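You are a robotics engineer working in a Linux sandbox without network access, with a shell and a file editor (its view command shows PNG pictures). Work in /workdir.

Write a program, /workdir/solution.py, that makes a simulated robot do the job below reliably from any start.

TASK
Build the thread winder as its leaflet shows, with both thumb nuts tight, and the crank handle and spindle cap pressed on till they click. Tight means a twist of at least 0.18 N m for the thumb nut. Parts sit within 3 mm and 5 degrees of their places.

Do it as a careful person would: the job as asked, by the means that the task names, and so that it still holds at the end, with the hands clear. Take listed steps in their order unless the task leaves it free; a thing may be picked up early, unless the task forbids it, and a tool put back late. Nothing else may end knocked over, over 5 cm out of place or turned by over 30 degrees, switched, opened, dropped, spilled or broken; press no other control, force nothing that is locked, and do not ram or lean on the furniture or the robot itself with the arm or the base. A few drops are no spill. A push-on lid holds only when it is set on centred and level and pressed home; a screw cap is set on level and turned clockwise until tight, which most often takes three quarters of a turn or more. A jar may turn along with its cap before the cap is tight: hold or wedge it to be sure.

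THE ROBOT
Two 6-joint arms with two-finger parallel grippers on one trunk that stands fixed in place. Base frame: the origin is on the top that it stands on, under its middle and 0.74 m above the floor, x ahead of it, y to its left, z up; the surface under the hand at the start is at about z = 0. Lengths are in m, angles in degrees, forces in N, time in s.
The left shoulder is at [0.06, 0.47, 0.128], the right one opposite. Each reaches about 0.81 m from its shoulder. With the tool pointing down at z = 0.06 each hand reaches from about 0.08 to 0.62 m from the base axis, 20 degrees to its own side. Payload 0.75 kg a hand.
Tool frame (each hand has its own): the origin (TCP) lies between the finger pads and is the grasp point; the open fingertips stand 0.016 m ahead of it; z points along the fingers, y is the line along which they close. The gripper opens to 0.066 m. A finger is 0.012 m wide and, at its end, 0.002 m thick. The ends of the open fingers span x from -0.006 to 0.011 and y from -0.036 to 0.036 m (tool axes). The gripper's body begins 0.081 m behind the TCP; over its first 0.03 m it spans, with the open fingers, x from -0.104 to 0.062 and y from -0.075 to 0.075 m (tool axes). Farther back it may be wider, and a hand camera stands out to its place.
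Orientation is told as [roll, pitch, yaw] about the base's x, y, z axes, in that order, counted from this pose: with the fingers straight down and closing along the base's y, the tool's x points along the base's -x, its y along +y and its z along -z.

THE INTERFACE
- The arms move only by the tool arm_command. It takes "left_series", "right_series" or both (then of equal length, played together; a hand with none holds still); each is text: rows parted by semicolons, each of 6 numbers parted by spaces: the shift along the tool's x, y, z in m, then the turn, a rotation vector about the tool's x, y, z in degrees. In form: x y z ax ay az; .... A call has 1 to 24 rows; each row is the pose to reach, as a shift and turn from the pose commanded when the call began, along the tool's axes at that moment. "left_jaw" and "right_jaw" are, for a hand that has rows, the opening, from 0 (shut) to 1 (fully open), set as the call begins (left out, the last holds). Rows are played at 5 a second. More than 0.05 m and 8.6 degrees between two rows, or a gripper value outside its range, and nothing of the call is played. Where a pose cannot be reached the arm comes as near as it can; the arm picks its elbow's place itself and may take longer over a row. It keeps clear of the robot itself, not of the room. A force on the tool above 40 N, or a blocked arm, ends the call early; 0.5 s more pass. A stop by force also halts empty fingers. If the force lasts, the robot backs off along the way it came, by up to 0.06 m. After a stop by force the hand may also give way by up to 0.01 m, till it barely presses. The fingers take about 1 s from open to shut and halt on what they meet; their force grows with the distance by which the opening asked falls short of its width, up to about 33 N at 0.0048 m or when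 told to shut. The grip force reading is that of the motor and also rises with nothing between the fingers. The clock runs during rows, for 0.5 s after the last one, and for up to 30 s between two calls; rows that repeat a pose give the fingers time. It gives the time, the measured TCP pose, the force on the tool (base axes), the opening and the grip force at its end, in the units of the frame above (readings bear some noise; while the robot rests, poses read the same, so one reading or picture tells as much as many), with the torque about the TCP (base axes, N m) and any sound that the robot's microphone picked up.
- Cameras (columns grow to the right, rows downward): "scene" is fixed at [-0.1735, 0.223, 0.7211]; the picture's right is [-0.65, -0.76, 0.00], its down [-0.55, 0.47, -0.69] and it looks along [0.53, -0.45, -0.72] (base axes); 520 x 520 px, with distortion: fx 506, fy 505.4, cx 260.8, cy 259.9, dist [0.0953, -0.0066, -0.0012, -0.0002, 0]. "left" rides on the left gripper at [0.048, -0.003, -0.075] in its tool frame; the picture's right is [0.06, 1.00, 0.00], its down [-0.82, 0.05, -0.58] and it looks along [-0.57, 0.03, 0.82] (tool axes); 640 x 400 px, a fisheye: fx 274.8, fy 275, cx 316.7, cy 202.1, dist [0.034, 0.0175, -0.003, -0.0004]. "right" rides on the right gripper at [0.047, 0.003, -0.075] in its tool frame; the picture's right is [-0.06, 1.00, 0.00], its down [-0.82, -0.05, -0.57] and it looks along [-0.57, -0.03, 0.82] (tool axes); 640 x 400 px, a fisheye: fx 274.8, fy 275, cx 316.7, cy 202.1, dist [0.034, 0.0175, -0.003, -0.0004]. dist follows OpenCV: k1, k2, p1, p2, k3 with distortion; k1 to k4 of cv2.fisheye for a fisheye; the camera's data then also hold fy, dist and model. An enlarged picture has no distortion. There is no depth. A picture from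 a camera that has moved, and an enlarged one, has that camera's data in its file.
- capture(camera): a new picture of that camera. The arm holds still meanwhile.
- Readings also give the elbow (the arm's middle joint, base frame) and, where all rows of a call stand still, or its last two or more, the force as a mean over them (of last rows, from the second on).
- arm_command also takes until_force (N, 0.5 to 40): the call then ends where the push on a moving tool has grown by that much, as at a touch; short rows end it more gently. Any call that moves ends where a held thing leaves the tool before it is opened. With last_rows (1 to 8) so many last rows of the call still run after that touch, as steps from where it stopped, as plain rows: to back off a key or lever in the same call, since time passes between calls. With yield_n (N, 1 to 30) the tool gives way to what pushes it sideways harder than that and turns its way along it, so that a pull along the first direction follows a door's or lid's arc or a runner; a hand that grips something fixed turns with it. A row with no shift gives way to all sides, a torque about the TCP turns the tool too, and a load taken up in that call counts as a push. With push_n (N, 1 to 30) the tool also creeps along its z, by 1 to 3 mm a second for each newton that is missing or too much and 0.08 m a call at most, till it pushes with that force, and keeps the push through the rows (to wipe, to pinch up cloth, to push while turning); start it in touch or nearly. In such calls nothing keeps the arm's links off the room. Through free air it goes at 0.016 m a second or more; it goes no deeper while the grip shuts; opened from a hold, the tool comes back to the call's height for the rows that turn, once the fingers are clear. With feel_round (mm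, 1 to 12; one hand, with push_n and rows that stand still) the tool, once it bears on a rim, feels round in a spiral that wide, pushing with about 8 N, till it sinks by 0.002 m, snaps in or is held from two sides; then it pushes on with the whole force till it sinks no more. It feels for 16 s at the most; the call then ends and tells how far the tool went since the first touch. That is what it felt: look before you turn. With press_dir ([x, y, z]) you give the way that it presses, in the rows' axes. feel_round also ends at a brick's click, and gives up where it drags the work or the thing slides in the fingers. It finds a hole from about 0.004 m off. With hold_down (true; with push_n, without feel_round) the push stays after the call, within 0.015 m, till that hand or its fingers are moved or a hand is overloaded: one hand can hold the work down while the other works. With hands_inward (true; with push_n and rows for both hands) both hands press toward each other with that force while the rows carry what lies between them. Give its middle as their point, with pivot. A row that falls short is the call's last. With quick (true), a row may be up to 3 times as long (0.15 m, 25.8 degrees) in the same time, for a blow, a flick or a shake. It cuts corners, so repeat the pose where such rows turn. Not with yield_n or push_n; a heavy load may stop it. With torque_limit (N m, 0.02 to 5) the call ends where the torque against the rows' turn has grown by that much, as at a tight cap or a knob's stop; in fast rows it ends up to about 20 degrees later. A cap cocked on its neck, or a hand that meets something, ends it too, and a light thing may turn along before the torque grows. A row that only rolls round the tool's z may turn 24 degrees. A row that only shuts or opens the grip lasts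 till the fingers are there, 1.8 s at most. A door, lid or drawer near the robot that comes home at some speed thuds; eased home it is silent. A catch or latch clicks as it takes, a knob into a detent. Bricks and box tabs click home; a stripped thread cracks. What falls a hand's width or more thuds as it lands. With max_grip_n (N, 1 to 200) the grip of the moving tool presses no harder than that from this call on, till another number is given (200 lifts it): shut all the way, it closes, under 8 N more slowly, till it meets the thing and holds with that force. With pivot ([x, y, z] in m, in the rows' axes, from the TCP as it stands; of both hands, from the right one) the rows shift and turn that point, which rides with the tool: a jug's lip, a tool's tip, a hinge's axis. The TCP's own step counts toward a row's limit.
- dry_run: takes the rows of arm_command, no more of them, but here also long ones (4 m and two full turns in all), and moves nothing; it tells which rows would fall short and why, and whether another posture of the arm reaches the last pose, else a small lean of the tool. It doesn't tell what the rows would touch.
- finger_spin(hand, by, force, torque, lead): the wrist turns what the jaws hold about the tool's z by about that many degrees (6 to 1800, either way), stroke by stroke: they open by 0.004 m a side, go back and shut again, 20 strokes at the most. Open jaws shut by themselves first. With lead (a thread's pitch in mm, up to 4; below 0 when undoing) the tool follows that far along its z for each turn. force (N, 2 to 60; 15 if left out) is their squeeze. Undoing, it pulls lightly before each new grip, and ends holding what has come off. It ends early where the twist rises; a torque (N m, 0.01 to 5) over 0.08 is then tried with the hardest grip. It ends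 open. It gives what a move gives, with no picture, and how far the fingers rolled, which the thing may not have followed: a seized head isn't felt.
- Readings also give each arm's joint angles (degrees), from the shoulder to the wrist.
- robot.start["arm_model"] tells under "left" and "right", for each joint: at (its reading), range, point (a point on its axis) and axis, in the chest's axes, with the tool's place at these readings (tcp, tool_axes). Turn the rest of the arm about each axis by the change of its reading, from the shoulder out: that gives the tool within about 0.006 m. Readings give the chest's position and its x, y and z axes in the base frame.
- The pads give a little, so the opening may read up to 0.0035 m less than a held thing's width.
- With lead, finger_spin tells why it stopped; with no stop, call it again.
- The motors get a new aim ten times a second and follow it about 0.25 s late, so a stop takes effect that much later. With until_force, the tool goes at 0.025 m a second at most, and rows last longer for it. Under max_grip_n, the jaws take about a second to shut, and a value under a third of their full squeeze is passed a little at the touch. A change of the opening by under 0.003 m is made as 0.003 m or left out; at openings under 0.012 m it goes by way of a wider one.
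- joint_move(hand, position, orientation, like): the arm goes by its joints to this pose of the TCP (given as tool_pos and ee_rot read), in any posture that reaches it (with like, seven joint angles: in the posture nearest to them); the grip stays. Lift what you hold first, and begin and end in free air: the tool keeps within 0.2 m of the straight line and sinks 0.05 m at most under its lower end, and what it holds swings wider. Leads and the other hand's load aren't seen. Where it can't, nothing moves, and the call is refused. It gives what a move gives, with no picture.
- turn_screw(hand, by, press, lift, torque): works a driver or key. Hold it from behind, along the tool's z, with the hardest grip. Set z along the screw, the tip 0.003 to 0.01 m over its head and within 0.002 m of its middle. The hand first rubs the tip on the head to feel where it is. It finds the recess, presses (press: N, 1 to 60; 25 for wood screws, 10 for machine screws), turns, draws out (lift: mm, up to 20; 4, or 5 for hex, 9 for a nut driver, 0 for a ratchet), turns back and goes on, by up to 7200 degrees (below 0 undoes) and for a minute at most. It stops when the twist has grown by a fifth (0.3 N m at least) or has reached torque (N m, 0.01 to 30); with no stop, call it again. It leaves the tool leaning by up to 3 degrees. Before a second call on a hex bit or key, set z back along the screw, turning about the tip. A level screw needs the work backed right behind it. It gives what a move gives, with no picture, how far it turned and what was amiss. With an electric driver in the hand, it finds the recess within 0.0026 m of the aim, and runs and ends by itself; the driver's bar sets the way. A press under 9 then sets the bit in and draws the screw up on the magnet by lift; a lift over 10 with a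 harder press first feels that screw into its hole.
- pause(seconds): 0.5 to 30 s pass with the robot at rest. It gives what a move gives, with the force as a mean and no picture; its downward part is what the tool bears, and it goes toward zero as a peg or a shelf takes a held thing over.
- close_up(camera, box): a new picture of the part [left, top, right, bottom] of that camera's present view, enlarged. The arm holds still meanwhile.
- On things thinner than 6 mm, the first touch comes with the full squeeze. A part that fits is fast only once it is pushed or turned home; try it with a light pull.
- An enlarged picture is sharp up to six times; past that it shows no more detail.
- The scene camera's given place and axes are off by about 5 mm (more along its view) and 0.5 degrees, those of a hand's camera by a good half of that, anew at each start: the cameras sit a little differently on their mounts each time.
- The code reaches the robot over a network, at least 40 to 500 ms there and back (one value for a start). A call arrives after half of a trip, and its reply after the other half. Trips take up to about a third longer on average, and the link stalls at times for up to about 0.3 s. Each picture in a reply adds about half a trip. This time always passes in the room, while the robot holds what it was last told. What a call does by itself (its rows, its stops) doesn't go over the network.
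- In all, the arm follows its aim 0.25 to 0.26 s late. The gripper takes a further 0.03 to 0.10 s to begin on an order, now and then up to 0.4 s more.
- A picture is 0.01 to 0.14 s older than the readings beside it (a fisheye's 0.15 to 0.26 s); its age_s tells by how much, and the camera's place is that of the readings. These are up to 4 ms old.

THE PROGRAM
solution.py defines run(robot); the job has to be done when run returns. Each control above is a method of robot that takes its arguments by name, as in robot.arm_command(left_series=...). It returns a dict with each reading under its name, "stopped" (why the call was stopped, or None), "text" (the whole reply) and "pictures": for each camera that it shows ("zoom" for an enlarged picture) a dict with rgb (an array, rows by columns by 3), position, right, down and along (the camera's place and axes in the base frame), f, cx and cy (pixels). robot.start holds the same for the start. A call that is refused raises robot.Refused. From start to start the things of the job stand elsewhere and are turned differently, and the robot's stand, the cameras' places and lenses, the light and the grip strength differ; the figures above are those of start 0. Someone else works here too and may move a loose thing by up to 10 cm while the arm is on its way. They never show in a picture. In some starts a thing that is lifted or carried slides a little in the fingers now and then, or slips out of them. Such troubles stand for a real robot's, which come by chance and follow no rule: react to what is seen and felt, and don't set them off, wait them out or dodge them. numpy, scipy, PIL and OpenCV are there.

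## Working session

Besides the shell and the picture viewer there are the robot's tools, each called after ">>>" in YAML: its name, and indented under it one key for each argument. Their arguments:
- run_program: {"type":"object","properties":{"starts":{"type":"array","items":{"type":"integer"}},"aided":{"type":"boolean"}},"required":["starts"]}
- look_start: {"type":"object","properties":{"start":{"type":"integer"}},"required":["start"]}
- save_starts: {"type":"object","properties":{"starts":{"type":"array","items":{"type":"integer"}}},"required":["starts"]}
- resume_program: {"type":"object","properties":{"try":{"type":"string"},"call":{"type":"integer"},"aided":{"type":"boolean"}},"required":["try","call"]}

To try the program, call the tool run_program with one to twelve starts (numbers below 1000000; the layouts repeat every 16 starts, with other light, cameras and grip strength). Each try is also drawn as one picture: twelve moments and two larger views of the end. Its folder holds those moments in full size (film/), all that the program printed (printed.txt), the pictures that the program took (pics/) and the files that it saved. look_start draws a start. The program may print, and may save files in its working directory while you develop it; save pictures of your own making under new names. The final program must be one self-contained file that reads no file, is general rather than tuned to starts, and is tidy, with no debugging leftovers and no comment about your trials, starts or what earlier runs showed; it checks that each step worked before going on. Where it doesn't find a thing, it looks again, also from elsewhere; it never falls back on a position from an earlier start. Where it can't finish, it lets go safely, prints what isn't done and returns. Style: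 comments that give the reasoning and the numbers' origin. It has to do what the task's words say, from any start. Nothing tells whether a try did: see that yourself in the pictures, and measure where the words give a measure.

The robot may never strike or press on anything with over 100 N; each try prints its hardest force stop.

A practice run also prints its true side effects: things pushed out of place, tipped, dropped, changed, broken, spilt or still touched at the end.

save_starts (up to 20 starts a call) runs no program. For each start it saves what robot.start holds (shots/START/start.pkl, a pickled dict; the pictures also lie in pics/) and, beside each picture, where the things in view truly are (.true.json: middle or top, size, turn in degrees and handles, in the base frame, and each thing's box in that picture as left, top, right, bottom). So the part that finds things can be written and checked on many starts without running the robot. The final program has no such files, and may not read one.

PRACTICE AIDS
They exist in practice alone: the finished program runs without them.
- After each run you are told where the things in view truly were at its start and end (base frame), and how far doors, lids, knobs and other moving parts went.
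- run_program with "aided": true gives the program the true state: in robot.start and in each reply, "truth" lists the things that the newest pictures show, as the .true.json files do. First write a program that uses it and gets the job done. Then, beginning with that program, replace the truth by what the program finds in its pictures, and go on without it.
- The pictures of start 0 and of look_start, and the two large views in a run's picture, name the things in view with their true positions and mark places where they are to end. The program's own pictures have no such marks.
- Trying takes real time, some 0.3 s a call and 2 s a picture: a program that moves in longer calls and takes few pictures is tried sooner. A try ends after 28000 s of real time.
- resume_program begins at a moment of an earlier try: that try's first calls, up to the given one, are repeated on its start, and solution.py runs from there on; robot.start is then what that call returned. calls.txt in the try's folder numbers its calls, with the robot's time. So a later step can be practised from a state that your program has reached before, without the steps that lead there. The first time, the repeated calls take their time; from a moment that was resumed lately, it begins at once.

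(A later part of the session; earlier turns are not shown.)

>>> run_program:
  starts: [142,143,144,145,146,147,148,149,150,151,152,153]

```text
start 142: the program ran to its end; ended at 1598 s after 941 calls; force stops 0; side effects: none; picture: runs/052_start142/film.png
truly, at the start (base frame, m): winder base middle [0.223, -0.222, 0.033], turned -103.0 degrees; large red gear middle [0.141, 0.027, 0.026], turned -102.0 degrees; white gear middle [0.291, 0.028, 0.006], turned -59.0 degrees; green spindle gear middle [0.426, 0.08, 0.05], turned -72.0 degrees; bridge plate middle [0.381, -0.194, 0.014], turned -81.0 degrees; spacer sleeve middle [0.391, 0.011, 0.009], turned -83.0 degrees; spacer sleeve middle [0.454, -0.058, 0.009], turned -92.0 degrees; empty yellow core middle [0.258, -0.429, 0.031], turned -71.0 degrees; thread guide middle [0.379, -0.451, 0.036], turned -114.0 degrees; tension disc middle [0.455, -0.293, 0.005], turned -94.0 degrees; tension disc middle [0.459, -0.244, 0.005], turned -93.0 degrees; teal thread spool middle [0.371, -0.363, 0.046], turned -81.0 degrees; thumb nut middle [0.456, -0.139, 0.007], turned 99.0 degrees; thumb nut middle [0.452, -0.192, 0.007], turned 85.0 degrees; crank handle middle [0.183, -0.458, 0.019], turned -95.0 degrees; spindle cap middle [0.278, -0.532, 0.008], turned 88.0 degrees
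truly, at the end (base frame, m): winder base middle [0.223, -0.222, 0.033], turned -103.0 degrees; large red gear middle [0.242, -0.141, 0.044], turned -66.0 degrees; white gear middle [0.228, -0.2, 0.024], turned 133.0 degrees; green spindle gear middle [0.219, -0.241, 0.068], turned -59.0 degrees; bridge plate middle [0.232, -0.182, 0.037], turned -103.0 degrees; spacer sleeve middle [0.254, -0.089, 0.024], turned 83.0 degrees; spacer sleeve middle [0.21, -0.278, 0.024], turned -107.0 degrees; empty yellow core middle [0.219, -0.24, 0.076], turned -24.0 degrees; thread guide middle [0.162, -0.3, 0.052], turned -104.0 degrees; tension disc middle [0.158, -0.342, 0.021], turned 163.0 degrees; tension disc middle [0.158, -0.342, 0.03], turned 88.0 degrees; teal thread spool middle [0.224, -0.35, 0.062], turned -65.0 degrees; thumb nut middle [0.21, -0.278, 0.047], turned -26.0 degrees; thumb nut middle [0.254, -0.088, 0.047], turned 3.0 degrees; crank handle middle [0.246, -0.123, 0.078], turned -104.0 degrees; spindle cap middle [0.219, -0.241, 0.116], turned 150.0 degrees

start 143: the program ran to its end; ended at 1492 s after 987 calls; force stops 0; side effects: none; picture: runs/052_start143/film.png
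truly, at the start (base frame, m): winder base middle [0.22, -0.219, 0.033], turned -108.0 degrees; large red gear middle [0.243, 0.033, 0.026], turned -104.0 degrees; white gear middle [0.39, -0.024, 0.006], turned -99.0 degrees; green spindle gear middle [0.407, 0.046, 0.05], turned -103.0 degrees; bridge plate middle [0.376, -0.251, 0.014], turned -85.0 degrees; spacer sleeve middle [0.473, 0.024, 0.009], turned -89.0 degrees; spacer sleeve middle [0.455, -0.077, 0.009], turned -91.0 degrees; empty yellow core middle [0.233, -0.422, 0.031], turned -68.0 degrees; thread guide middle [0.354, -0.437, 0.036], turned -98.0 degrees; tension disc middle [0.454, -0.264, 0.005], turned -79.0 degrees; tension disc middle [0.455, -0.315, 0.005], turned -86.0 degrees; teal thread spool middle [0.411, -0.42, 0.046], turned -95.0 degrees; thumb nut middle [0.382, -0.094, 0.007], turned 115.0 degrees; thumb nut middle [0.44, -0.123, 0.007], turned 108.0 degrees; crank handle middle [0.204, -0.497, 0.019], turned -76.0 degrees; spindle cap middle [0.33, -0.489, 0.008], turned 66.0 degrees
truly, at the end (base frame, m): winder base middle [0.22, -0.219, 0.033], turned -108.0 degrees; large red gear middle [0.245, -0.141, 0.044], turned -116.0 degrees; white gear middle [0.227, -0.198, 0.024], turned 106.0 degrees; green spindle gear middle [0.214, -0.238, 0.068], turned -93.0 degrees; bridge plate middle [0.232, -0.182, 0.037], turned -108.0 degrees; spacer sleeve middle [0.202, -0.274, 0.024], turned -91.0 degrees; spacer sleeve middle [0.262, -0.089, 0.024], turned -109.0 degrees; empty yellow core middle [0.214, -0.238, 0.076], turned -26.0 degrees; thread guide middle [0.152, -0.292, 0.052], turned -106.0 degrees; tension disc middle [0.145, -0.334, 0.021], turned 83.0 degrees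; tension disc middle [0.145, -0.334, 0.03], turned 63.0 degrees; teal thread spool middle [0.21, -0.347, 0.062], turned -69.0 degrees; thumb nut middle [0.262, -0.089, 0.047], turned 88.0 degrees; thumb nut middle [0.202, -0.274, 0.047], turned 58.0 degrees; crank handle middle [0.252, -0.123, 0.078], turned -110.0 degrees; spindle cap middle [0.214, -0.238, 0.116], turned -147.0 degrees

start 144: the program ran to its end; ended at 1608 s after 961 calls; force stops 0; side effects: none; picture: runs/052_start144/film.png
truly, at the start (base frame, m): winder base middle [0.246, -0.223, 0.033], turned -101.0 degrees; large red gear middle [0.157, 0.03, 0.026], turned -95.0 degrees; white gear middle [0.327, 0.009, 0.006], turned -65.0 degrees; green spindle gear middle [0.442, 0.055, 0.05], turned -77.0 degrees; bridge plate middle [0.389, -0.218, 0.014], turned -87.0 degrees; spacer sleeve middle [0.363, -0.074, 0.009], turned -73.0 degrees; spacer sleeve middle [0.388, 0.004, 0.009], turned -67.0 degrees; empty yellow core middle [0.266, -0.422, 0.031], turned -99.0 degrees; thread guide middle [0.365, -0.382, 0.036], turned -119.0 degrees; tension disc middle [0.454, -0.262, 0.005], turned -91.0 degrees; tension disc middle [0.375, -0.466, 0.005], turned -123.0 degrees; teal thread spool middle [0.452, -0.486, 0.046], turned -101.0 degrees; thumb nut middle [0.411, -0.051, 0.007], turned 81.0 degrees; thumb nut middle [0.452, -0.197, 0.007], turned 90.0 degrees; crank handle middle [0.217, -0.508, 0.019], turned -63.0 degrees; spindle cap middle [0.197, -0.446, 0.008], turned 108.0 degrees
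truly, at the end (base frame, m): winder base middle [0.246, -0.223, 0.033], turned -101.0 degrees; large red gear middle [0.263, -0.142, 0.044], turned -49.0 degrees; white gear middle [0.251, -0.2, 0.024], turned 135.0 degrees; green spindle gear middle [0.242, -0.242, 0.068], turned -87.0 degrees; bridge plate middle [0.254, -0.183, 0.037], turned -102.0 degrees; spacer sleeve middle [0.274, -0.088, 0.024], turned -56.0 degrees; spacer sleeve middle [0.235, -0.279, 0.024], turned -51.0 degrees; empty yellow core middle [0.242, -0.242, 0.076], turned -67.0 degrees; thread guide middle [0.188, -0.303, 0.052], turned 78.0 degrees; tension disc middle [0.185, -0.345, 0.03], turned 75.0 degrees; tension disc middle [0.185, -0.345, 0.021], turned 74.0 degrees; teal thread spool middle [0.252, -0.35, 0.062], turned -24.0 degrees; thumb nut middle [0.273, -0.088, 0.047], turned 35.0 degrees; thumb nut middle [0.235, -0.279, 0.047], turned -26.0 degrees; crank handle middle [0.267, -0.123, 0.078], turned -102.0 degrees; spindle cap middle [0.242, -0.242, 0.116], turned 127.0 degrees

start 145: the program ran to its end; ended at 1576 s after 1027 calls; force stops 0; side effects: none; picture: runs/052_start145/film.png
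truly, at the start (base frame, m): winder base middle [0.232, -0.229, 0.033], turned -86.0 degrees; large red gear middle [0.237, 0.024, 0.026], turned -104.0 degrees; white gear middle [0.374, 0.034, 0.006], turned -97.0 degrees; green spindle gear middle [0.447, 0.041, 0.05], turned -57.0 degrees; bridge plate middle [0.355, -0.207, 0.014], turned -91.0 degrees; spacer sleeve middle [0.372, -0.061, 0.009], turned -96.0 degrees; spacer sleeve middle [0.453, -0.026, 0.009], turned -95.0 degrees; empty yellow core middle [0.388, -0.411, 0.031], turned -66.0 degrees; thread guide middle [0.329, -0.429, 0.036], turned -60.0 degrees; tension disc middle [0.393, -0.353, 0.005], turned -89.0 degrees; tension disc middle [0.439, -0.303, 0.005], turned -105.0 degrees; teal thread spool middle [0.34, -0.535, 0.046], turned -123.0 degrees; thumb nut middle [0.414, -0.104, 0.007], turned 96.0 degrees; thumb nut middle [0.456, -0.207, 0.007], turned 106.0 degrees; crank handle middle [0.115, -0.337, 0.019], turned -62.0 degrees; spindle cap middle [0.262, -0.494, 0.008], turned 117.0 degrees
truly, at the end (base frame, m): winder base middle [0.232, -0.229, 0.033], turned -86.0 degrees; large red gear middle [0.226, -0.147, 0.044], turned -123.0 degrees; white gear middle [0.231, -0.207, 0.024], turned 130.0 degrees; green spindle gear middle [0.233, -0.249, 0.068], turned -74.0 degrees; bridge plate middle [0.229, -0.19, 0.037], turned -86.0 degrees; spacer sleeve middle [0.222, -0.093, 0.024], turned -60.0 degrees; spacer sleeve middle [0.236, -0.286, 0.024], turned -81.0 degrees; empty yellow core middle [0.234, -0.249, 0.076], turned -30.0 degrees; thread guide middle [0.197, -0.322, 0.052], turned 93.0 degrees; tension disc middle [0.205, -0.363, 0.021], turned 163.0 degrees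; tension disc middle [0.206, -0.363, 0.03], turned 142.0 degrees; teal thread spool middle [0.27, -0.351, 0.062], turned -72.0 degrees; thumb nut middle [0.222, -0.093, 0.047], turned 52.0 degrees; thumb nut middle [0.236, -0.287, 0.047], turned -7.0 degrees; crank handle middle [0.226, -0.129, 0.078], turned -88.0 degrees; spindle cap middle [0.233, -0.249, 0.116], turned 168.0 degrees
tension disc: the fingers missed the tension disc

start 146: the program ran to its end; ended at 1768 s after 987 calls; force stops 0; side effects: none; picture: runs/052_start146/film.png
truly, at the start (base frame, m): winder base middle [0.25, -0.224, 0.033], turned -82.0 degrees; large red gear middle [0.239, 0.011, 0.026], turned -89.0 degrees; white gear middle [0.361, 0.005, 0.006], turned -87.0 degrees; green spindle gear middle [0.431, 0.036, 0.05], turned -97.0 degrees; bridge plate middle [0.38, -0.154, 0.014], turned -91.0 degrees; spacer sleeve middle [0.442, -0.032, 0.009], turned -100.0 degrees; spacer sleeve middle [0.473, -0.086, 0.009], turned -97.0 degrees; empty yellow core middle [0.316, -0.421, 0.031], turned -110.0 degrees; thread guide middle [0.34, -0.495, 0.036], turned -82.0 degrees; tension disc middle [0.395, -0.373, 0.005], turned -95.0 degrees; tension disc middle [0.432, -0.313, 0.005], turned -97.0 degrees; teal thread spool middle [0.464, -0.412, 0.046], turned -82.0 degrees; thumb nut middle [0.468, -0.125, 0.007], turned 88.0 degrees; thumb nut middle [0.457, -0.194, 0.007], turned 104.0 degrees; crank handle middle [0.197, -0.502, 0.019], turned -86.0 degrees; spindle cap middle [0.263, -0.466, 0.008], turned 91.0 degrees
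truly, at the end (base frame, m): winder base middle [0.25, -0.224, 0.033], turned -81.0 degrees; large red gear middle [0.238, -0.142, 0.044], turned -104.0 degrees; white gear middle [0.247, -0.202, 0.024], turned 110.0 degrees; green spindle gear middle [0.253, -0.244, 0.068], turned -95.0 degrees; bridge plate middle [0.245, -0.184, 0.037], turned -82.0 degrees; spacer sleeve middle [0.23, -0.089, 0.024], turned 163.0 degrees; spacer sleeve middle [0.259, -0.281, 0.024], turned -89.0 degrees; empty yellow core middle [0.254, -0.244, 0.076], turned -63.0 degrees; thread guide middle [0.222, -0.319, 0.052], turned 98.0 degrees; tension disc middle [0.235, -0.36, 0.021], turned 138.0 degrees; tension disc middle [0.234, -0.36, 0.03], turned -164.0 degrees; teal thread spool middle [0.299, -0.342, 0.062], turned -14.0 degrees; thumb nut middle [0.259, -0.281, 0.047], turned -45.0 degrees; thumb nut middle [0.23, -0.089, 0.047], turned 54.0 degrees; crank handle middle [0.235, -0.124, 0.078], turned -80.0 degrees; spindle cap middle [0.253, -0.244, 0.116], turned 131.0 degrees

start 147: the program ran to its end; ended at 1834 s after 1000 calls; force stops 0; side effects: none; picture: runs/052_start147/film.png
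truly, at the start (base frame, m): winder base middle [0.243, -0.222, 0.033], turned -79.0 degrees; large red gear middle [0.212, -0.001, 0.026], turned -92.0 degrees; white gear middle [0.326, 0.007, 0.006], turned -70.0 degrees; green spindle gear middle [0.463, 0.077, 0.05], turned -59.0 degrees; bridge plate middle [0.399, -0.163, 0.014], turned -88.0 degrees; spacer sleeve middle [0.443, 0.008, 0.009], turned -127.0 degrees; spacer sleeve middle [0.478, -0.071, 0.009], turned -88.0 degrees; empty yellow core middle [0.194, -0.469, 0.031], turned -70.0 degrees; thread guide middle [0.409, -0.462, 0.036], turned -76.0 degrees; tension disc middle [0.467, -0.251, 0.005], turned -77.0 degrees; tension disc middle [0.469, -0.402, 0.005], turned -98.0 degrees; teal thread spool middle [0.379, -0.342, 0.046], turned -54.0 degrees; thumb nut middle [0.464, -0.15, 0.007], turned 81.0 degrees; thumb nut middle [0.472, -0.197, 0.007], turned 87.0 degrees; crank handle middle [0.339, -0.505, 0.019], turned -125.0 degrees; spindle cap middle [0.314, -0.43, 0.008], turned 52.0 degrees
truly, at the end (base frame, m): winder base middle [0.243, -0.222, 0.033], turned -79.0 degrees; large red gear middle [0.228, -0.141, 0.044], turned -102.0 degrees; white gear middle [0.239, -0.199, 0.024], turned 157.0 degrees; green spindle gear middle [0.247, -0.241, 0.068], turned -64.0 degrees; bridge plate middle [0.236, -0.183, 0.037], turned -79.0 degrees; spacer sleeve middle [0.218, -0.087, 0.024], turned 138.0 degrees; spacer sleeve middle [0.254, -0.279, 0.024], turned -4.0 degrees; empty yellow core middle [0.247, -0.242, 0.076], turned -14.0 degrees; thread guide middle [0.219, -0.318, 0.052], turned -79.0 degrees; tension disc middle [0.233, -0.358, 0.021], turned -97.0 degrees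; tension disc middle [0.233, -0.358, 0.03], turned 77.0 degrees; teal thread spool middle [0.297, -0.338, 0.062], turned -42.0 degrees; thumb nut middle [0.218, -0.087, 0.047], turned 24.0 degrees; thumb nut middle [0.254, -0.278, 0.047], turned -3.0 degrees; crank handle middle [0.225, -0.122, 0.078], turned -80.0 degrees; spindle cap middle [0.247, -0.241, 0.116], turned 135.0 degrees
bridge: the bridge slipped out of the fingers

start 148: the program ran to its end; ended at 1489 s after 1002 calls; force stops 0; side effects: none; picture: runs/052_start148/film.png
truly, at the start (base frame, m): winder base middle [0.26, -0.235, 0.033], turned -95.0 degrees; large red gear middle [0.213, -0.01, 0.026], turned -105.0 degrees; white gear middle [0.388, 0.006, 0.006], turned -82.0 degrees; green spindle gear middle [0.469, 0.069, 0.05], turned -88.0 degrees; bridge plate middle [0.389, -0.2, 0.014], turned -86.0 degrees; spacer sleeve middle [0.453, -0.009, 0.009], turned -83.0 degrees; spacer sleeve middle [0.33, -0.028, 0.009], turned -56.0 degrees; empty yellow core middle [0.294, -0.457, 0.031], turned -91.0 degrees; thread guide middle [0.421, -0.404, 0.036], turned -55.0 degrees; tension disc middle [0.374, -0.357, 0.005], turned -105.0 degrees; tension disc middle [0.45, -0.34, 0.005], turned -95.0 degrees; teal thread spool middle [0.401, -0.487, 0.046], turned -80.0 degrees; thumb nut middle [0.453, -0.119, 0.007], turned 92.0 degrees; thumb nut middle [0.462, -0.187, 0.007], turned 88.0 degrees; crank handle middle [0.229, -0.479, 0.019], turned -70.0 degrees; spindle cap middle [0.365, -0.413, 0.008], turned 80.0 degrees
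truly, at the end (base frame, m): winder base middle [0.26, -0.235, 0.033], turned -95.0 degrees; large red gear middle [0.267, -0.153, 0.044], turned -116.0 degrees; white gear middle [0.261, -0.212, 0.024], turned 119.0 degrees; green spindle gear middle [0.258, -0.255, 0.068], turned -81.0 degrees; bridge plate middle [0.263, -0.195, 0.037], turned -95.0 degrees; spacer sleeve middle [0.255, -0.292, 0.024], turned -73.0 degrees; spacer sleeve middle [0.271, -0.098, 0.024], turned -30.0 degrees; empty yellow core middle [0.258, -0.254, 0.076], turned -35.0 degrees; thread guide middle [0.211, -0.321, 0.052], turned 86.0 degrees; tension disc middle [0.213, -0.363, 0.021], turned -123.0 degrees; tension disc middle [0.213, -0.363, 0.03], turned -9.0 degrees; teal thread spool middle [0.279, -0.361, 0.062], turned -54.0 degrees; thumb nut middle [0.271, -0.099, 0.047], turned -49.0 degrees; thumb nut middle [0.255, -0.292, 0.047], turned -34.0 degrees; crank handle middle [0.268, -0.134, 0.078], turned -95.0 degrees; spindle cap middle [0.258, -0.255, 0.116], turned 106.0 degrees

start 149: the program ran to its end; ended at 1732 s after 947 calls; force stops 0; side effects: none; picture: runs/052_start149/film.png
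truly, at the start (base frame, m): winder base middle [0.238, -0.233, 0.033], turned -95.0 degrees; large red gear middle [0.231, 0.021, 0.026], turned -97.0 degrees; white gear middle [0.389, -0.024, 0.006], turned -114.0 degrees; green spindle gear middle [0.373, 0.077, 0.05], turned -86.0 degrees; bridge plate middle [0.371, -0.196, 0.014], turned -92.0 degrees; spacer sleeve middle [0.461, -0.011, 0.009], turned -93.0 degrees; spacer sleeve middle [0.323, 0.022, 0.009], turned -103.0 degrees; empty yellow core middle [0.255, -0.452, 0.031], turned -92.0 degrees; thread guide middle [0.353, -0.374, 0.036], turned -102.0 degrees; tension disc middle [0.44, -0.289, 0.005], turned -81.0 degrees; tension disc middle [0.383, -0.458, 0.005], turned -112.0 degrees; teal thread spool middle [0.41, -0.403, 0.046], turned -94.0 degrees; thumb nut middle [0.459, -0.131, 0.007], turned 92.0 degrees; thumb nut middle [0.448, -0.219, 0.007], turned 93.0 degrees; crank handle middle [0.186, -0.486, 0.019], turned -117.0 degrees; spindle cap middle [0.299, -0.507, 0.008], turned 79.0 degrees
truly, at the end (base frame, m): winder base middle [0.238, -0.233, 0.033], turned -95.0 degrees; large red gear middle [0.245, -0.15, 0.044], turned -102.0 degrees; white gear middle [0.24, -0.21, 0.024], turned 96.0 degrees; green spindle gear middle [0.236, -0.252, 0.068], turned -109.0 degrees; bridge plate middle [0.241, -0.192, 0.037], turned -95.0 degrees; spacer sleeve middle [0.233, -0.29, 0.024], turned -22.0 degrees; spacer sleeve middle [0.25, -0.096, 0.024], turned -77.0 degrees; empty yellow core middle [0.236, -0.252, 0.076], turned -36.0 degrees; thread guide middle [0.189, -0.319, 0.052], turned -96.0 degrees; tension disc middle [0.191, -0.361, 0.03], turned 125.0 degrees; tension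 disc middle [0.191, -0.361, 0.021], turned 155.0 degrees; teal thread spool middle [0.257, -0.359, 0.062], turned -82.0 degrees; thumb nut middle [0.233, -0.29, 0.047], turned -35.0 degrees; thumb nut middle [0.249, -0.096, 0.047], turned -140.0 degrees; crank handle middle [0.247, -0.132, 0.078], turned -97.0 degrees; spindle cap middle [0.236, -0.252, 0.116], turned 166.0 degrees

start 150: the program ran to its end; ended at 1582 s after 906 calls; force stops 0; side effects: none; picture: runs/052_start150/film.png
truly, at the start (base frame, m): winder base middle [0.231, -0.203, 0.033], turned -85.0 degrees; large red gear middle [0.151, 0.032, 0.026], turned -123.0 degrees; white gear middle [0.28, 0.025, 0.006], turned -119.0 degrees; green spindle gear middle [0.435, 0.04, 0.05], turned -94.0 degrees; bridge plate middle [0.374, -0.184, 0.014], turned -102.0 degrees; spacer sleeve middle [0.346, 0.045, 0.009], turned -96.0 degrees; spacer sleeve middle [0.431, -0.034, 0.009], turned -112.0 degrees; empty yellow core middle [0.317, -0.399, 0.031], turned -97.0 degrees; thread guide middle [0.338, -0.446, 0.036], turned -77.0 degrees; tension disc middle [0.463, -0.259, 0.005], turned -92.0 degrees; tension disc middle [0.374, -0.392, 0.005], turned -104.0 degrees; teal thread spool middle [0.438, -0.442, 0.046], turned -123.0 degrees; thumb nut middle [0.462, -0.142, 0.007], turned 88.0 degrees; thumb nut middle [0.448, -0.211, 0.007], turned 96.0 degrees; crank handle middle [0.191, -0.436, 0.019], turned -101.0 degrees; spindle cap middle [0.264, -0.438, 0.008], turned 64.0 degrees
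truly, at the end (base frame, m): winder base middle [0.231, -0.203, 0.033], turned -85.0 degrees; large red gear middle [0.224, -0.121, 0.044], turned -63.0 degrees; white gear middle [0.229, -0.181, 0.024], turned 84.0 degrees; green spindle gear middle [0.233, -0.223, 0.068], turned -99.0 degrees; bridge plate middle [0.228, -0.163, 0.037], turned -85.0 degrees; spacer sleeve middle [0.22, -0.066, 0.024], turned 148.0 degrees; spacer sleeve middle [0.236, -0.26, 0.024], turned -79.0 degrees; empty yellow core middle [0.233, -0.223, 0.076], turned -3.0 degrees; thread guide middle [0.197, -0.296, 0.052], turned 94.0 degrees; tension disc middle [0.207, -0.338, 0.03], turned 92.0 degrees; tension disc middle [0.207, -0.338, 0.021], turned 141.0 degrees; teal thread spool middle [0.272, -0.324, 0.062], turned -88.0 degrees; thumb nut middle [0.236, -0.261, 0.047], turned -25.0 degrees; thumb nut middle [0.22, -0.067, 0.047], turned 51.0 degrees; crank handle middle [0.223, -0.102, 0.078], turned -86.0 degrees; spindle cap middle [0.233, -0.223, 0.117], turned 114.0 degrees

start 151: the program ran to its end; ended at 1760 s after 982 calls; force stops 0; side effects: none; picture: runs/052_start151/film.png
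truly, at the start (base frame, m): winder base middle [0.221, -0.215, 0.033], turned -75.0 degrees; large red gear middle [0.196, 0.023, 0.026], turned -99.0 degrees; white gear middle [0.336, 0.014, 0.006], turned -100.0 degrees; green spindle gear middle [0.446, 0.086, 0.05], turned -78.0 degrees; bridge plate middle [0.385, -0.201, 0.014], turned -99.0 degrees; spacer sleeve middle [0.433, -0.039, 0.009], turned -102.0 degrees; spacer sleeve middle [0.396, -0.051, 0.009], turned -99.0 degrees; empty yellow core middle [0.414, -0.406, 0.031], turned -93.0 degrees; thread guide middle [0.339, -0.451, 0.036], turned -107.0 degrees; tension disc middle [0.395, -0.347, 0.005], turned -113.0 degrees; tension disc middle [0.463, -0.389, 0.005], turned -82.0 degrees; teal thread spool middle [0.43, -0.473, 0.046], turned -95.0 degrees; thumb nut middle [0.456, -0.149, 0.007], turned 75.0 degrees; thumb nut middle [0.46, -0.206, 0.007], turned 76.0 degrees; crank handle middle [0.226, -0.44, 0.019], turned -76.0 degrees; spindle cap middle [0.296, -0.492, 0.008], turned 86.0 degrees
truly, at the end (base frame, m): winder base middle [0.221, -0.215, 0.033], turned -75.0 degrees; large red gear middle [0.2, -0.135, 0.044], turned -113.0 degrees; white gear middle [0.216, -0.193, 0.024], turned 116.0 degrees; green spindle gear middle [0.226, -0.234, 0.068], turned -62.0 degrees; bridge plate middle [0.211, -0.176, 0.037], turned -76.0 degrees; spacer sleeve middle [0.236, -0.27, 0.024], turned -73.0 degrees; spacer sleeve middle [0.187, -0.082, 0.024], turned -40.0 degrees; empty yellow core middle [0.226, -0.234, 0.076], turned -124.0 degrees; thread guide middle [0.203, -0.313, 0.052], turned -75.0 degrees; tension disc middle [0.22, -0.352, 0.021], turned -144.0 degrees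; tension disc middle [0.22, -0.352, 0.03], turned -173.0 degrees; teal thread spool middle [0.282, -0.327, 0.062], turned -66.0 degrees; thumb nut middle [0.186, -0.082, 0.047], turned -61.0 degrees; thumb nut middle [0.236, -0.271, 0.047], turned -30.0 degrees; crank handle middle [0.196, -0.117, 0.078], turned -78.0 degrees; spindle cap middle [0.226, -0.234, 0.116], turned 86.0 degrees

start 152: the program ran to its end; ended at 1842 s after 1054 calls; force stops 0; side effects: none; picture: runs/052_start152/film.png
truly, at the start (base frame, m): winder base middle [0.238, -0.214, 0.033], turned -70.0 degrees; large red gear middle [0.139, 0.012, 0.026], turned -92.0 degrees; white gear middle [0.302, 0.047, 0.006], turned -60.0 degrees; green spindle gear middle [0.49, 0.041, 0.05], turned -93.0 degrees; bridge plate middle [0.394, -0.193, 0.014], turned -92.0 degrees; spacer sleeve middle [0.395, 0.042, 0.009], turned -117.0 degrees; spacer sleeve middle [0.376, -0.026, 0.009], turned -126.0 degrees; empty yellow core middle [0.369, -0.469, 0.031], turned -71.0 degrees; thread guide middle [0.345, -0.418, 0.036], turned -119.0 degrees; tension disc middle [0.39, -0.357, 0.005], turned -76.0 degrees; tension disc middle [0.456, -0.347, 0.005], turned -89.0 degrees; teal thread spool middle [0.429, -0.468, 0.046], turned -61.0 degrees; thumb nut middle [0.46, -0.133, 0.007], turned 84.0 degrees; thumb nut middle [0.455, -0.232, 0.007], turned 79.0 degrees; crank handle middle [0.211, -0.46, 0.019], turned -52.0 degrees; spindle cap middle [0.388, -0.402, 0.008], turned 85.0 degrees
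truly, at the end (base frame, m): winder base middle [0.238, -0.214, 0.033], turned -70.0 degrees; large red gear middle [0.209, -0.136, 0.044], turned -2.0 degrees; white gear middle [0.23, -0.193, 0.024], turned 167.0 degrees; green spindle gear middle [0.245, -0.232, 0.068], turned -55.0 degrees; bridge plate middle [0.224, -0.176, 0.037], turned -70.0 degrees; spacer sleeve middle [0.258, -0.268, 0.024], turned -66.0 degrees; spacer sleeve middle [0.19, -0.085, 0.024], turned -75.0 degrees; empty yellow core middle [0.245, -0.232, 0.076], turned -10.0 degrees; thread guide middle [0.23, -0.313, 0.052], turned -70.0 degrees; tension disc middle [0.25, -0.35, 0.021], turned -100.0 degrees; tension disc middle [0.25, -0.35, 0.03], turned 112.0 degrees; teal thread spool middle [0.309, -0.319, 0.062], turned -28.0 degrees; thumb nut middle [0.258, -0.268, 0.047], turned -68.0 degrees; thumb nut middle [0.19, -0.086, 0.047], turned 37.0 degrees; crank handle middle [0.202, -0.119, 0.078], turned -69.0 degrees; spindle cap middle [0.245, -0.232, 0.116], turned 109.0 degrees
thumb nut: the thumb nut is not where it should be

start 153: the program ran to its end; ended at 1526 s after 956 calls; force stops 0; side effects: none; picture: runs/052_start153/film.png
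truly, at the start (base frame, m): winder base middle [0.251, -0.213, 0.033], turned -91.0 degrees; large red gear middle [0.217, 0.026, 0.026], turned -108.0 degrees; white gear middle [0.322, 0.019, 0.006], turned -67.0 degrees; green spindle gear middle [0.396, 0.057, 0.05], turned -92.0 degrees; bridge plate middle [0.37, -0.182, 0.014], turned -83.0 degrees; spacer sleeve middle [0.462, -0.019, 0.009], turned -73.0 degrees; spacer sleeve middle [0.459, -0.085, 0.009], turned -85.0 degrees; empty yellow core middle [0.332, -0.475, 0.031], turned -56.0 degrees; thread guide middle [0.352, -0.334, 0.036], turned -81.0 degrees; tension disc middle [0.437, -0.279, 0.005], turned -95.0 degrees; tension disc middle [0.39, -0.448, 0.005], turned -79.0 degrees; teal thread spool middle [0.397, -0.392, 0.046], turned -83.0 degrees; thumb nut middle [0.44, -0.137, 0.007], turned 110.0 degrees; thumb nut middle [0.452, -0.201, 0.007], turned 71.0 degrees; crank handle middle [0.234, -0.471, 0.019], turned -79.0 degrees; spindle cap middle [0.281, -0.5, 0.008], turned 96.0 degrees
truly, at the end (base frame, m): winder base middle [0.251, -0.213, 0.033], turned -91.0 degrees; large red gear middle [0.252, -0.13, 0.044], turned -113.0 degrees; white gear middle [0.251, -0.19, 0.024], turned 146.0 degrees; green spindle gear middle [0.251, -0.233, 0.068], turned -104.0 degrees; bridge plate middle [0.25, -0.174, 0.037], turned -91.0 degrees; spacer sleeve middle [0.25, -0.271, 0.024], turned -62.0 degrees; spacer sleeve middle [0.252, -0.076, 0.024], turned -176.0 degrees; empty yellow core middle [0.251, -0.233, 0.076], turned 3.0 degrees; thread guide middle [0.208, -0.302, 0.052], turned 89.0 degrees; tension disc middle [0.214, -0.345, 0.03], turned 174.0 degrees; tension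 disc middle [0.214, -0.344, 0.021], turned 162.0 degrees; teal thread spool middle [0.28, -0.337, 0.062], turned -69.0 degrees; thumb nut middle [0.252, -0.076, 0.047], turned -63.0 degrees; thumb nut middle [0.25, -0.271, 0.047], turned 31.0 degrees; crank handle middle [0.252, -0.112, 0.078], turned -91.0 degrees; spindle cap middle [0.25, -0.233, 0.117], turned 171.0 degrees
```

View /workdir/runs/052_start147/film.png

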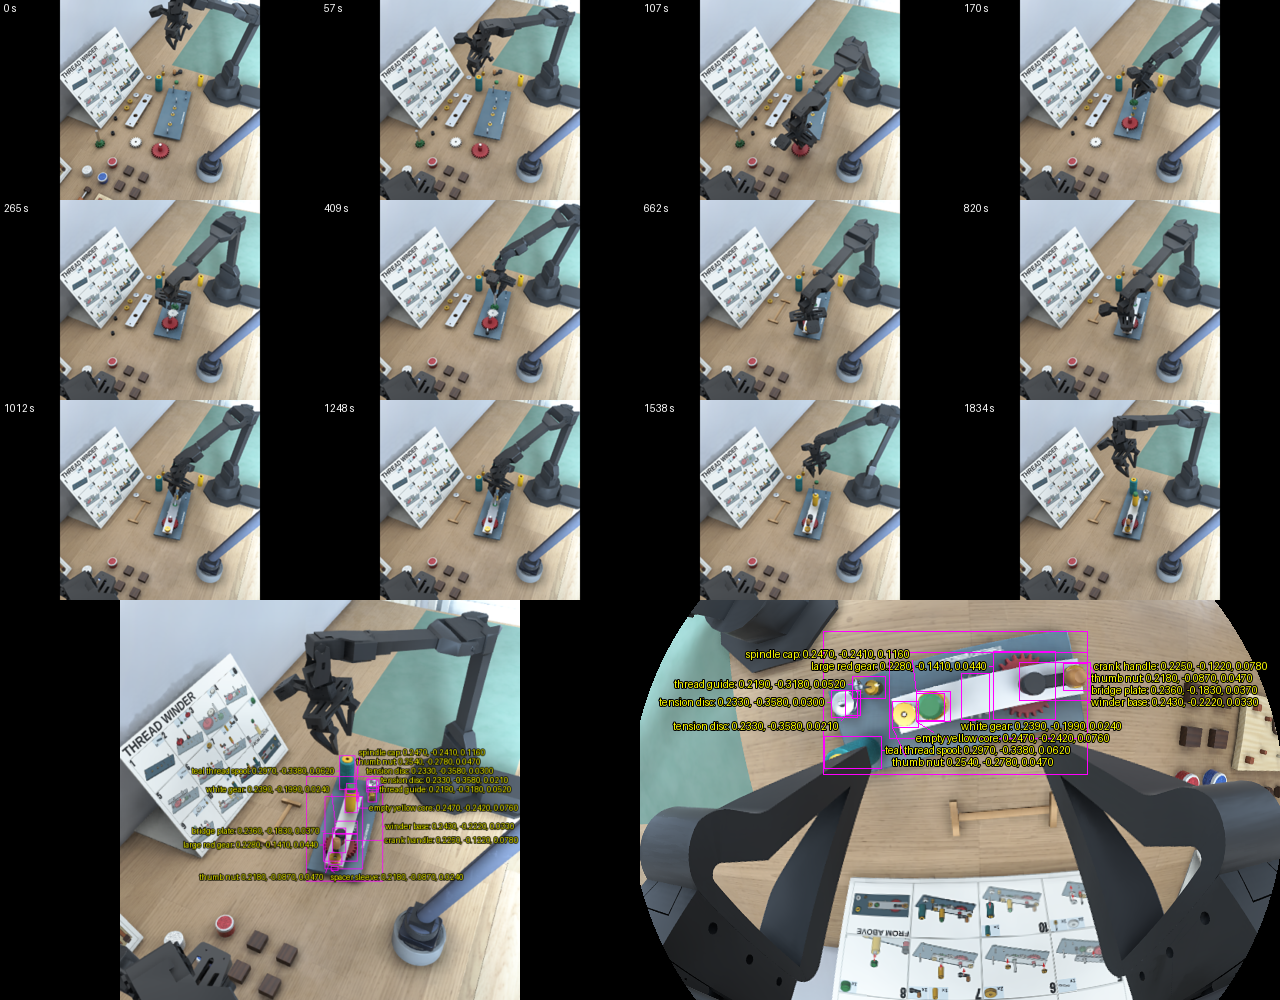

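```bash
cd /workdir; cp solution.py dev/solution_052.py; rm -rf dev/src_052; cp -r src dev/src_052; ls runs/052_start147; tail -5 runs/052_start147/calls.txt | cut -c1-300; grep -c . runs/052_start147/calls.txt
```

```text
calls.txt
film
film.png
pics
printed.txt
solution.py
996 1827.7 s arm_command
997 1828.0 s capture
998 1828.6 s close_up
999 1830.1 s pause
1000 1834.3 s arm_command
1000
```

```bash
cd /workdir; ls pics | head -30; ls runs | head -12; ls runs/001*/pics runs/002*/pics 2>/dev/null | head -80; ls dev
```

```text
a.png
all0.png
all1.png
b.png
leafA.png
leafB.png
002_start1
003_start1
004_start2
005_start5
006_start5
007_start5
008_start0
008_start2
008_start5
008_start7
009_start2
009_start3
runs/002_start1/pics:
000_left.json
000_left.png
000_right.json
000_right.png
000_scene.json
000_scene.png
__pycache__
allsurveys.py
calib.pkl
common.py
devtools.py
e1.py
edit.py
fitarm.py
geo.py
guides.pkl
kin.py
layouts48.pkl
layouts56.pkl
lib0.py
load.py
models0.py
models1.py
nuts.py
par1.pkl
par2.pkl
probe.pkl
probe2.pkl
probe3.pkl
r1.py
r2.py
r3.py
r4.py
scenes.py
selfc.py
solution_052.py
src_046
src_048
src_052
stats.py
survey.pkl
surveys.py
util.py
```

View /workdir/pics/leafA.png

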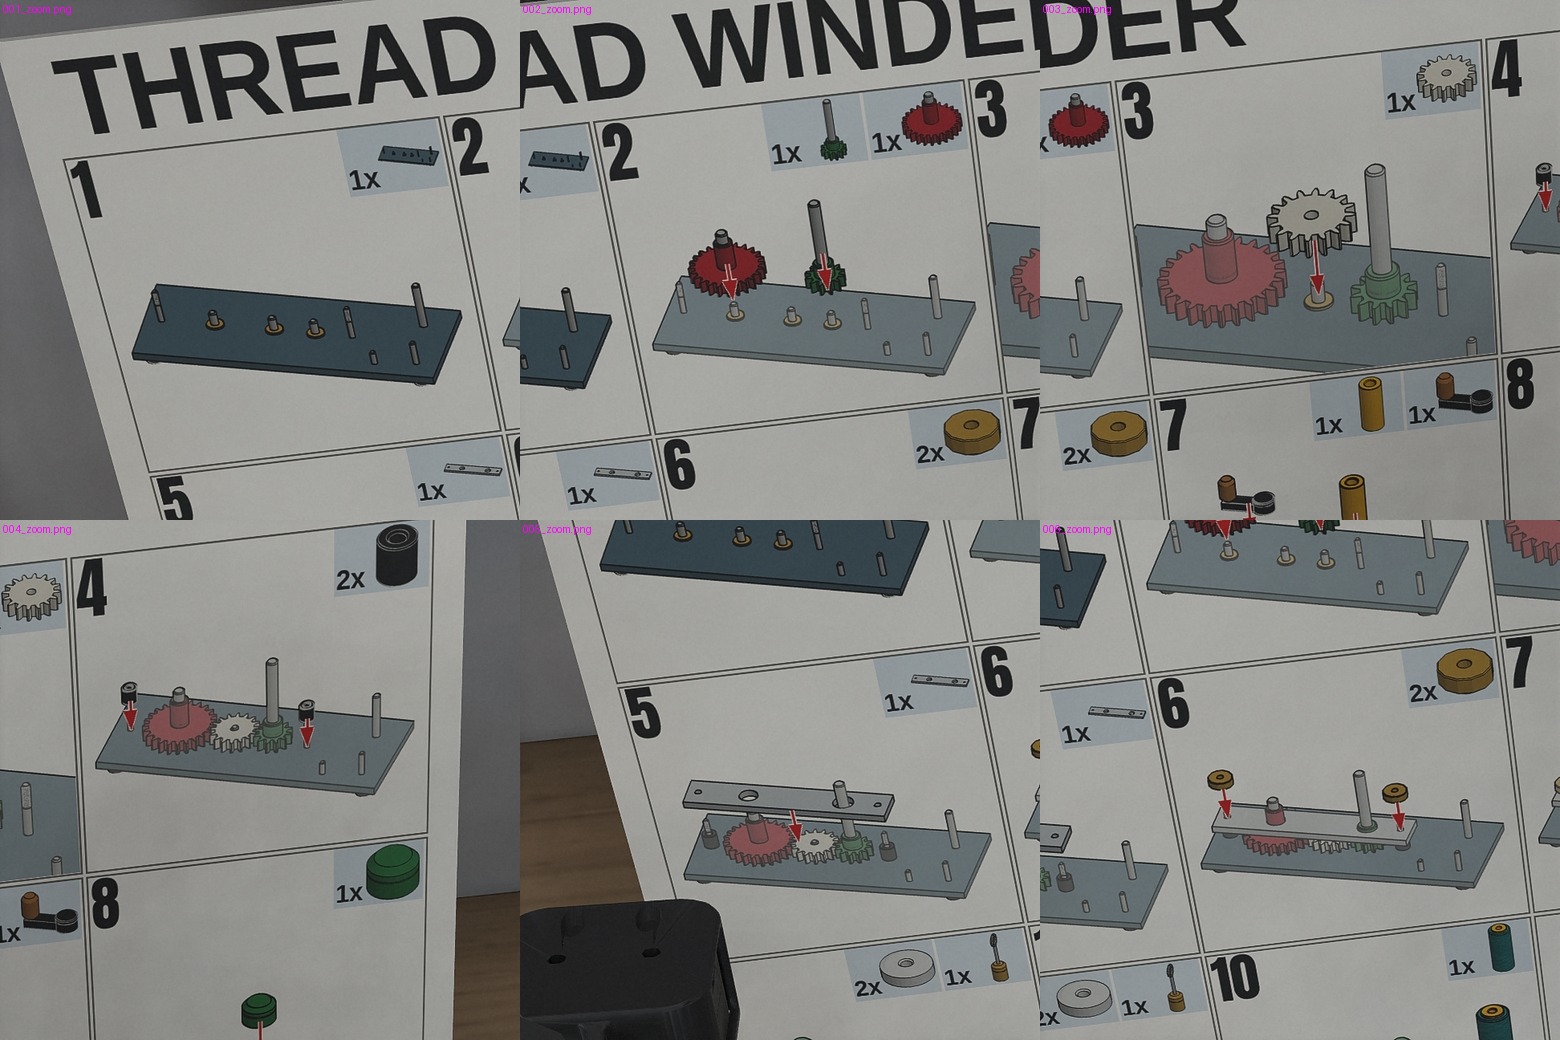

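View /workdir/pics/leafB.png

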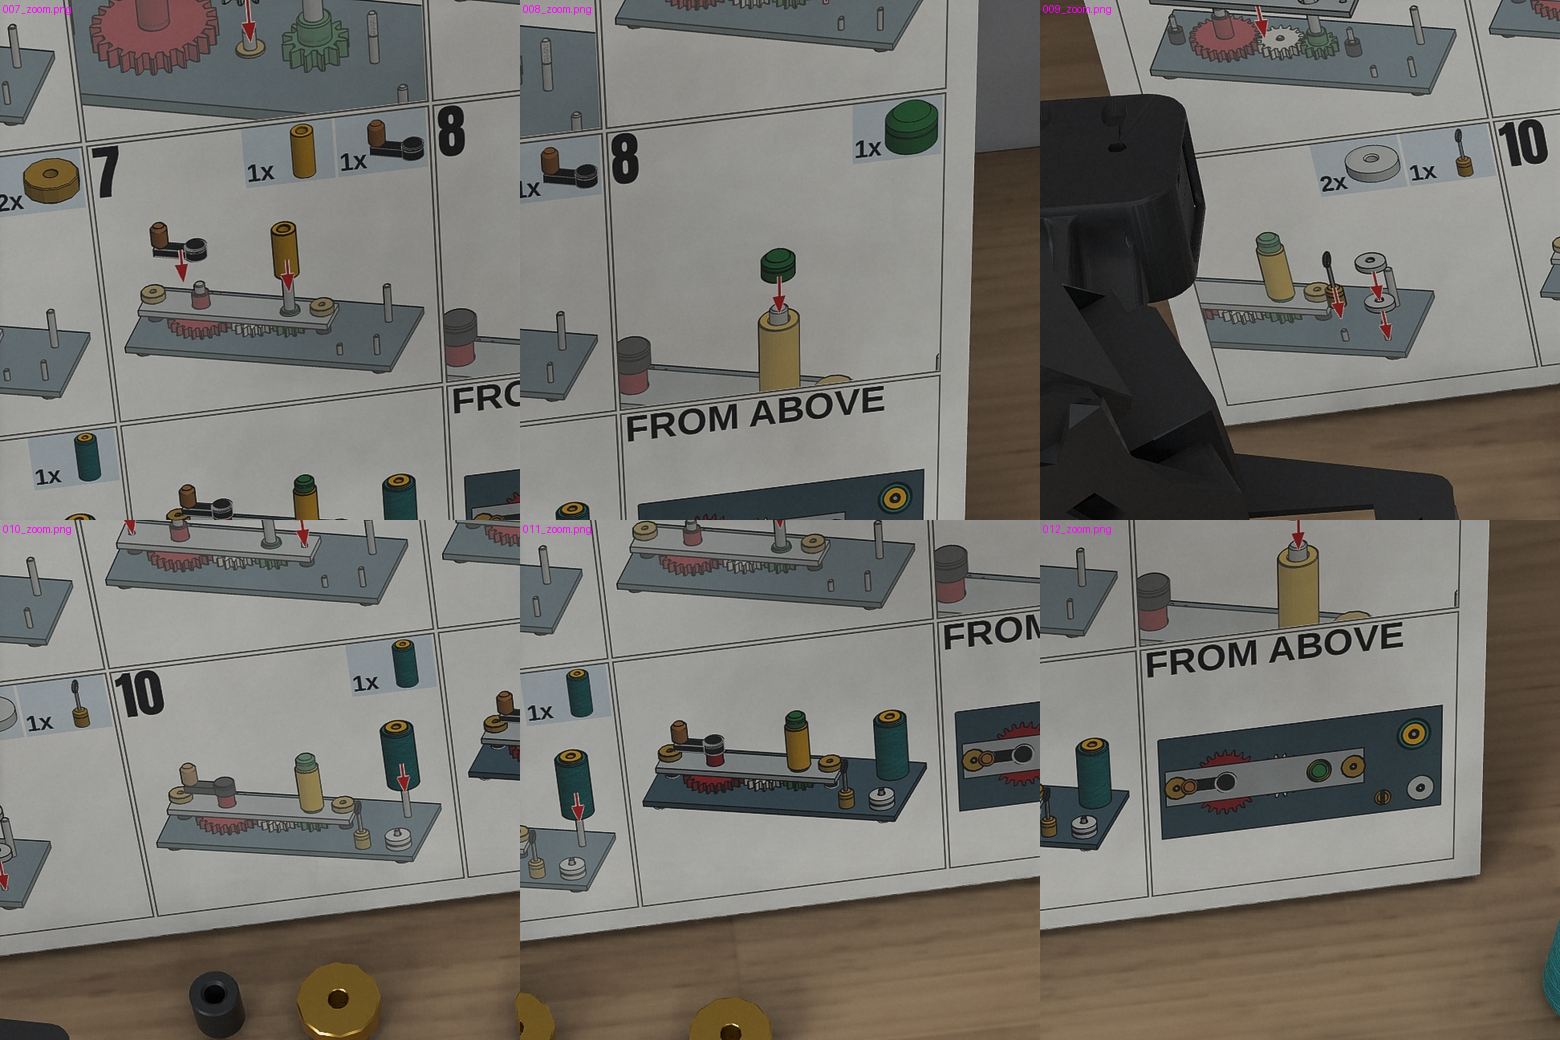

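```bash
cd /workdir; ls -d runs/04[0-9]_* runs/05*_* | wc -l; grep -H "slipped out" runs/*/printed.txt | cut -c1-120; echo; for f in $(grep -l "slipped out" runs/*/log.txt); do echo $f; grep -B6 "TROUBLE.*slipped out" $f | grep "SLIDE\|TROUBLE" | cut -c1-200; done
```

```text
106
runs/042_start69/printed.txt:thumb nut: the thumb nut slipped out of the fingers
runs/045_start91/printed.txt:bridge: the bridge slipped out of the fingers
runs/045_start93/printed.txt:thumb nut: the thumb nut slipped out of the fingers
runs/046_start104/printed.txt:thread guide: the thread guide slipped out of the fingers
runs/046_start105/printed.txt:bridge: the bridge slipped out of the fingers
runs/046_start105/printed.txt:thumb nut: the thumb nut slipped out of the fingers
runs/046_start108/printed.txt:thread guide: the thread guide slipped out of the fingers
runs/046_start99/printed.txt:thumb nut: the thumb nut slipped out of the fingers
runs/046_start99/printed.txt:tension disc: the tension disc slipped out of the fingers
runs/047_start118/printed.txt:bridge: the bridge slipped out of the fingers
runs/047_start118/printed.txt:thread guide: the thread guide slipped out of the fingers
runs/047_start119/printed.txt:crank: the crank slipped out of the fingers
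runs/047_start119/printed.txt:thread guide: the thread guide slipped out of the fingers
runs/047_start120/printed.txt:bridge: the bridge slipped out of the fingers
runs/047_start99/printed.txt:bridge: the bridge slipped out of the fingers
runs/048_start122/printed.txt:bridge: the bridge slipped out of the fingers
runs/049_start138/printed.txt:thread guide: the thread guide slipped out of the fingers
runs/051_start94/printed.txt:bridge: the bridge slipped out of the fingers
runs/051_start94/printed.txt:thumb nut: the thumb nut slipped out of the fingers
runs/052_start147/printed.txt:bridge: the bridge slipped out of the fingers

runs/042_start69/log.txt
  TROUBLE thumb nut the thumb nut slipped out of the fingers call 275
runs/045_start91/log.txt
  SLIDE bridge -5.0 true [0.227, -0.21, 0.048] [0.043, 0.052] in insert call 275 gap 41.5
  SLIDE bridge -7.1 true [0.227, -0.209, 0.037] [0.033, 0.041] in insert call 276 gap 17.5
  TROUBLE bridge the bridge slipped out of the fingers call 276
runs/045_start93/log.txt
  SLIDE thumb nut -19.3 true [0.407, -0.327, 0.007] [0.0, 0.013] in pick call 299 gap 0.0
  TROUBLE thumb nut the thumb nut slipped out of the fingers call 299
runs/046_start104/log.txt
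  SLIDE thread guide -19.9 true [0.349, -0.417, 0.036] [0.0, 0.073] in pick call 908 gap 8.8
  TROUBLE thread guide the thread guide slipped out of the fingers call 908
runs/046_start105/log.txt
  SLIDE bridge -71.0 true [0.37, -0.184, 0.014] [0.01, 0.018] in travel call 228 gap 0.0
  TROUBLE bridge the bridge slipped out of the fingers call 228
  SLIDE thumb nut -17.0 true [0.438, -0.139, 0.007] [0.0, 0.013] in pick call 304 gap 0.0
  TROUBLE thumb nut the thumb nut slipped out of the fingers call 304
runs/046_start108/log.txt
  SLIDE thread guide -90.8 true [0.409, -0.42, 0.036] [0.0, 0.072] in travel call 867 gap 0.0
  TROUBLE thread guide the thread guide slipped out of the fingers call 867
runs/046_start99/log.txt
  SLIDE thumb nut -15.9 true [0.471, -0.198, 0.007] [0.0, 0.013] in pick call 438 gap 0.0
  TROUBLE thumb nut the thumb nut slipped out of the fingers call 438
  SLIDE tension disc 4.6 true [0.233, -0.357, 0.043] [0.033, 0.053] in insert call 843 gap 26.200000000000003
  SLIDE tension disc 12.3 true [0.234, -0.351, 0.05] [0.031, 0.069] in insert call 844 gap 12.7
  TROUBLE tension disc the tension disc slipped out of the fingers call 844
runs/047_start118/log.txt
  SLIDE bridge -39.6 true [0.372, -0.183, 0.014] [0.01, 0.018] in travel call 350 gap 0.0
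  TROUBLE bridge the bridge slipped out of the fingers call 350
  SLIDE thread guide -21.1 true [0.339, -0.446, 0.036] [0.0, 0.072] in pick call 979 gap 9.4
  TROUBLE thread guide the thread guide slipped out of the fingers call 979
runs/047_start119/log.txt
  SLIDE crank -114.2 true [0.227, -0.462, 0.019] [0.0, 0.038] in travel call 689 gap 0.0
  TROUBLE crank the crank slipped out of the fingers call 689
  SLIDE thread guide -21.6 true [0.341, -0.452, 0.037] [0.001, 0.073] in pick call 873 gap 9.2
  TROUBLE thread guide the thread guide slipped out of the fingers call 873
runs/047_start120/log.txt
  SLIDE bridge -17.2 true [0.394, -0.194, 0.014] [0.01, 0.018] in pick call 253 gap 14.6
  TROUBLE bridge the bridge slipped out of the fingers call 253
runs/047_start99/log.txt
  SLIDE bridge -120.4 true [0.35, -0.161, 0.004] [0.0, 0.008] in travel call 270 gap 0.0
  TROUBLE bridge the bridge slipped out of the fingers call 270
runs/048_start122/log.txt
  SLIDE bridge -131.6 true [0.355, -0.176, 0.004] [0.0, 0.008] in travel call 269 gap 0.0
  TROUBLE bridge the bridge slipped out of the fingers call 269
runs/049_start138/log.txt
  SLIDE thread guide -19.4 true [0.375, -0.354, 0.036] [0.0, 0.072] in pick call 893 gap 2.9
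  TROUBLE thread guide the thread guide slipped out of the fingers call 893
runs/051_start94/log.txt
  SLIDE bridge -110.6 true [0.328, -0.18, 0.013] [0.0, 0.026] in travel call 159 gap 0.0
  TROUBLE bridge the bridge slipped out of the fingers call 159
  SLIDE thumb nut -62.2 true [0.374, -0.092, 0.007] [0.0, 0.013] in travel call 236 gap 0.0
  TROUBLE thumb nut the thumb nut slipped out of the fingers call 236
```

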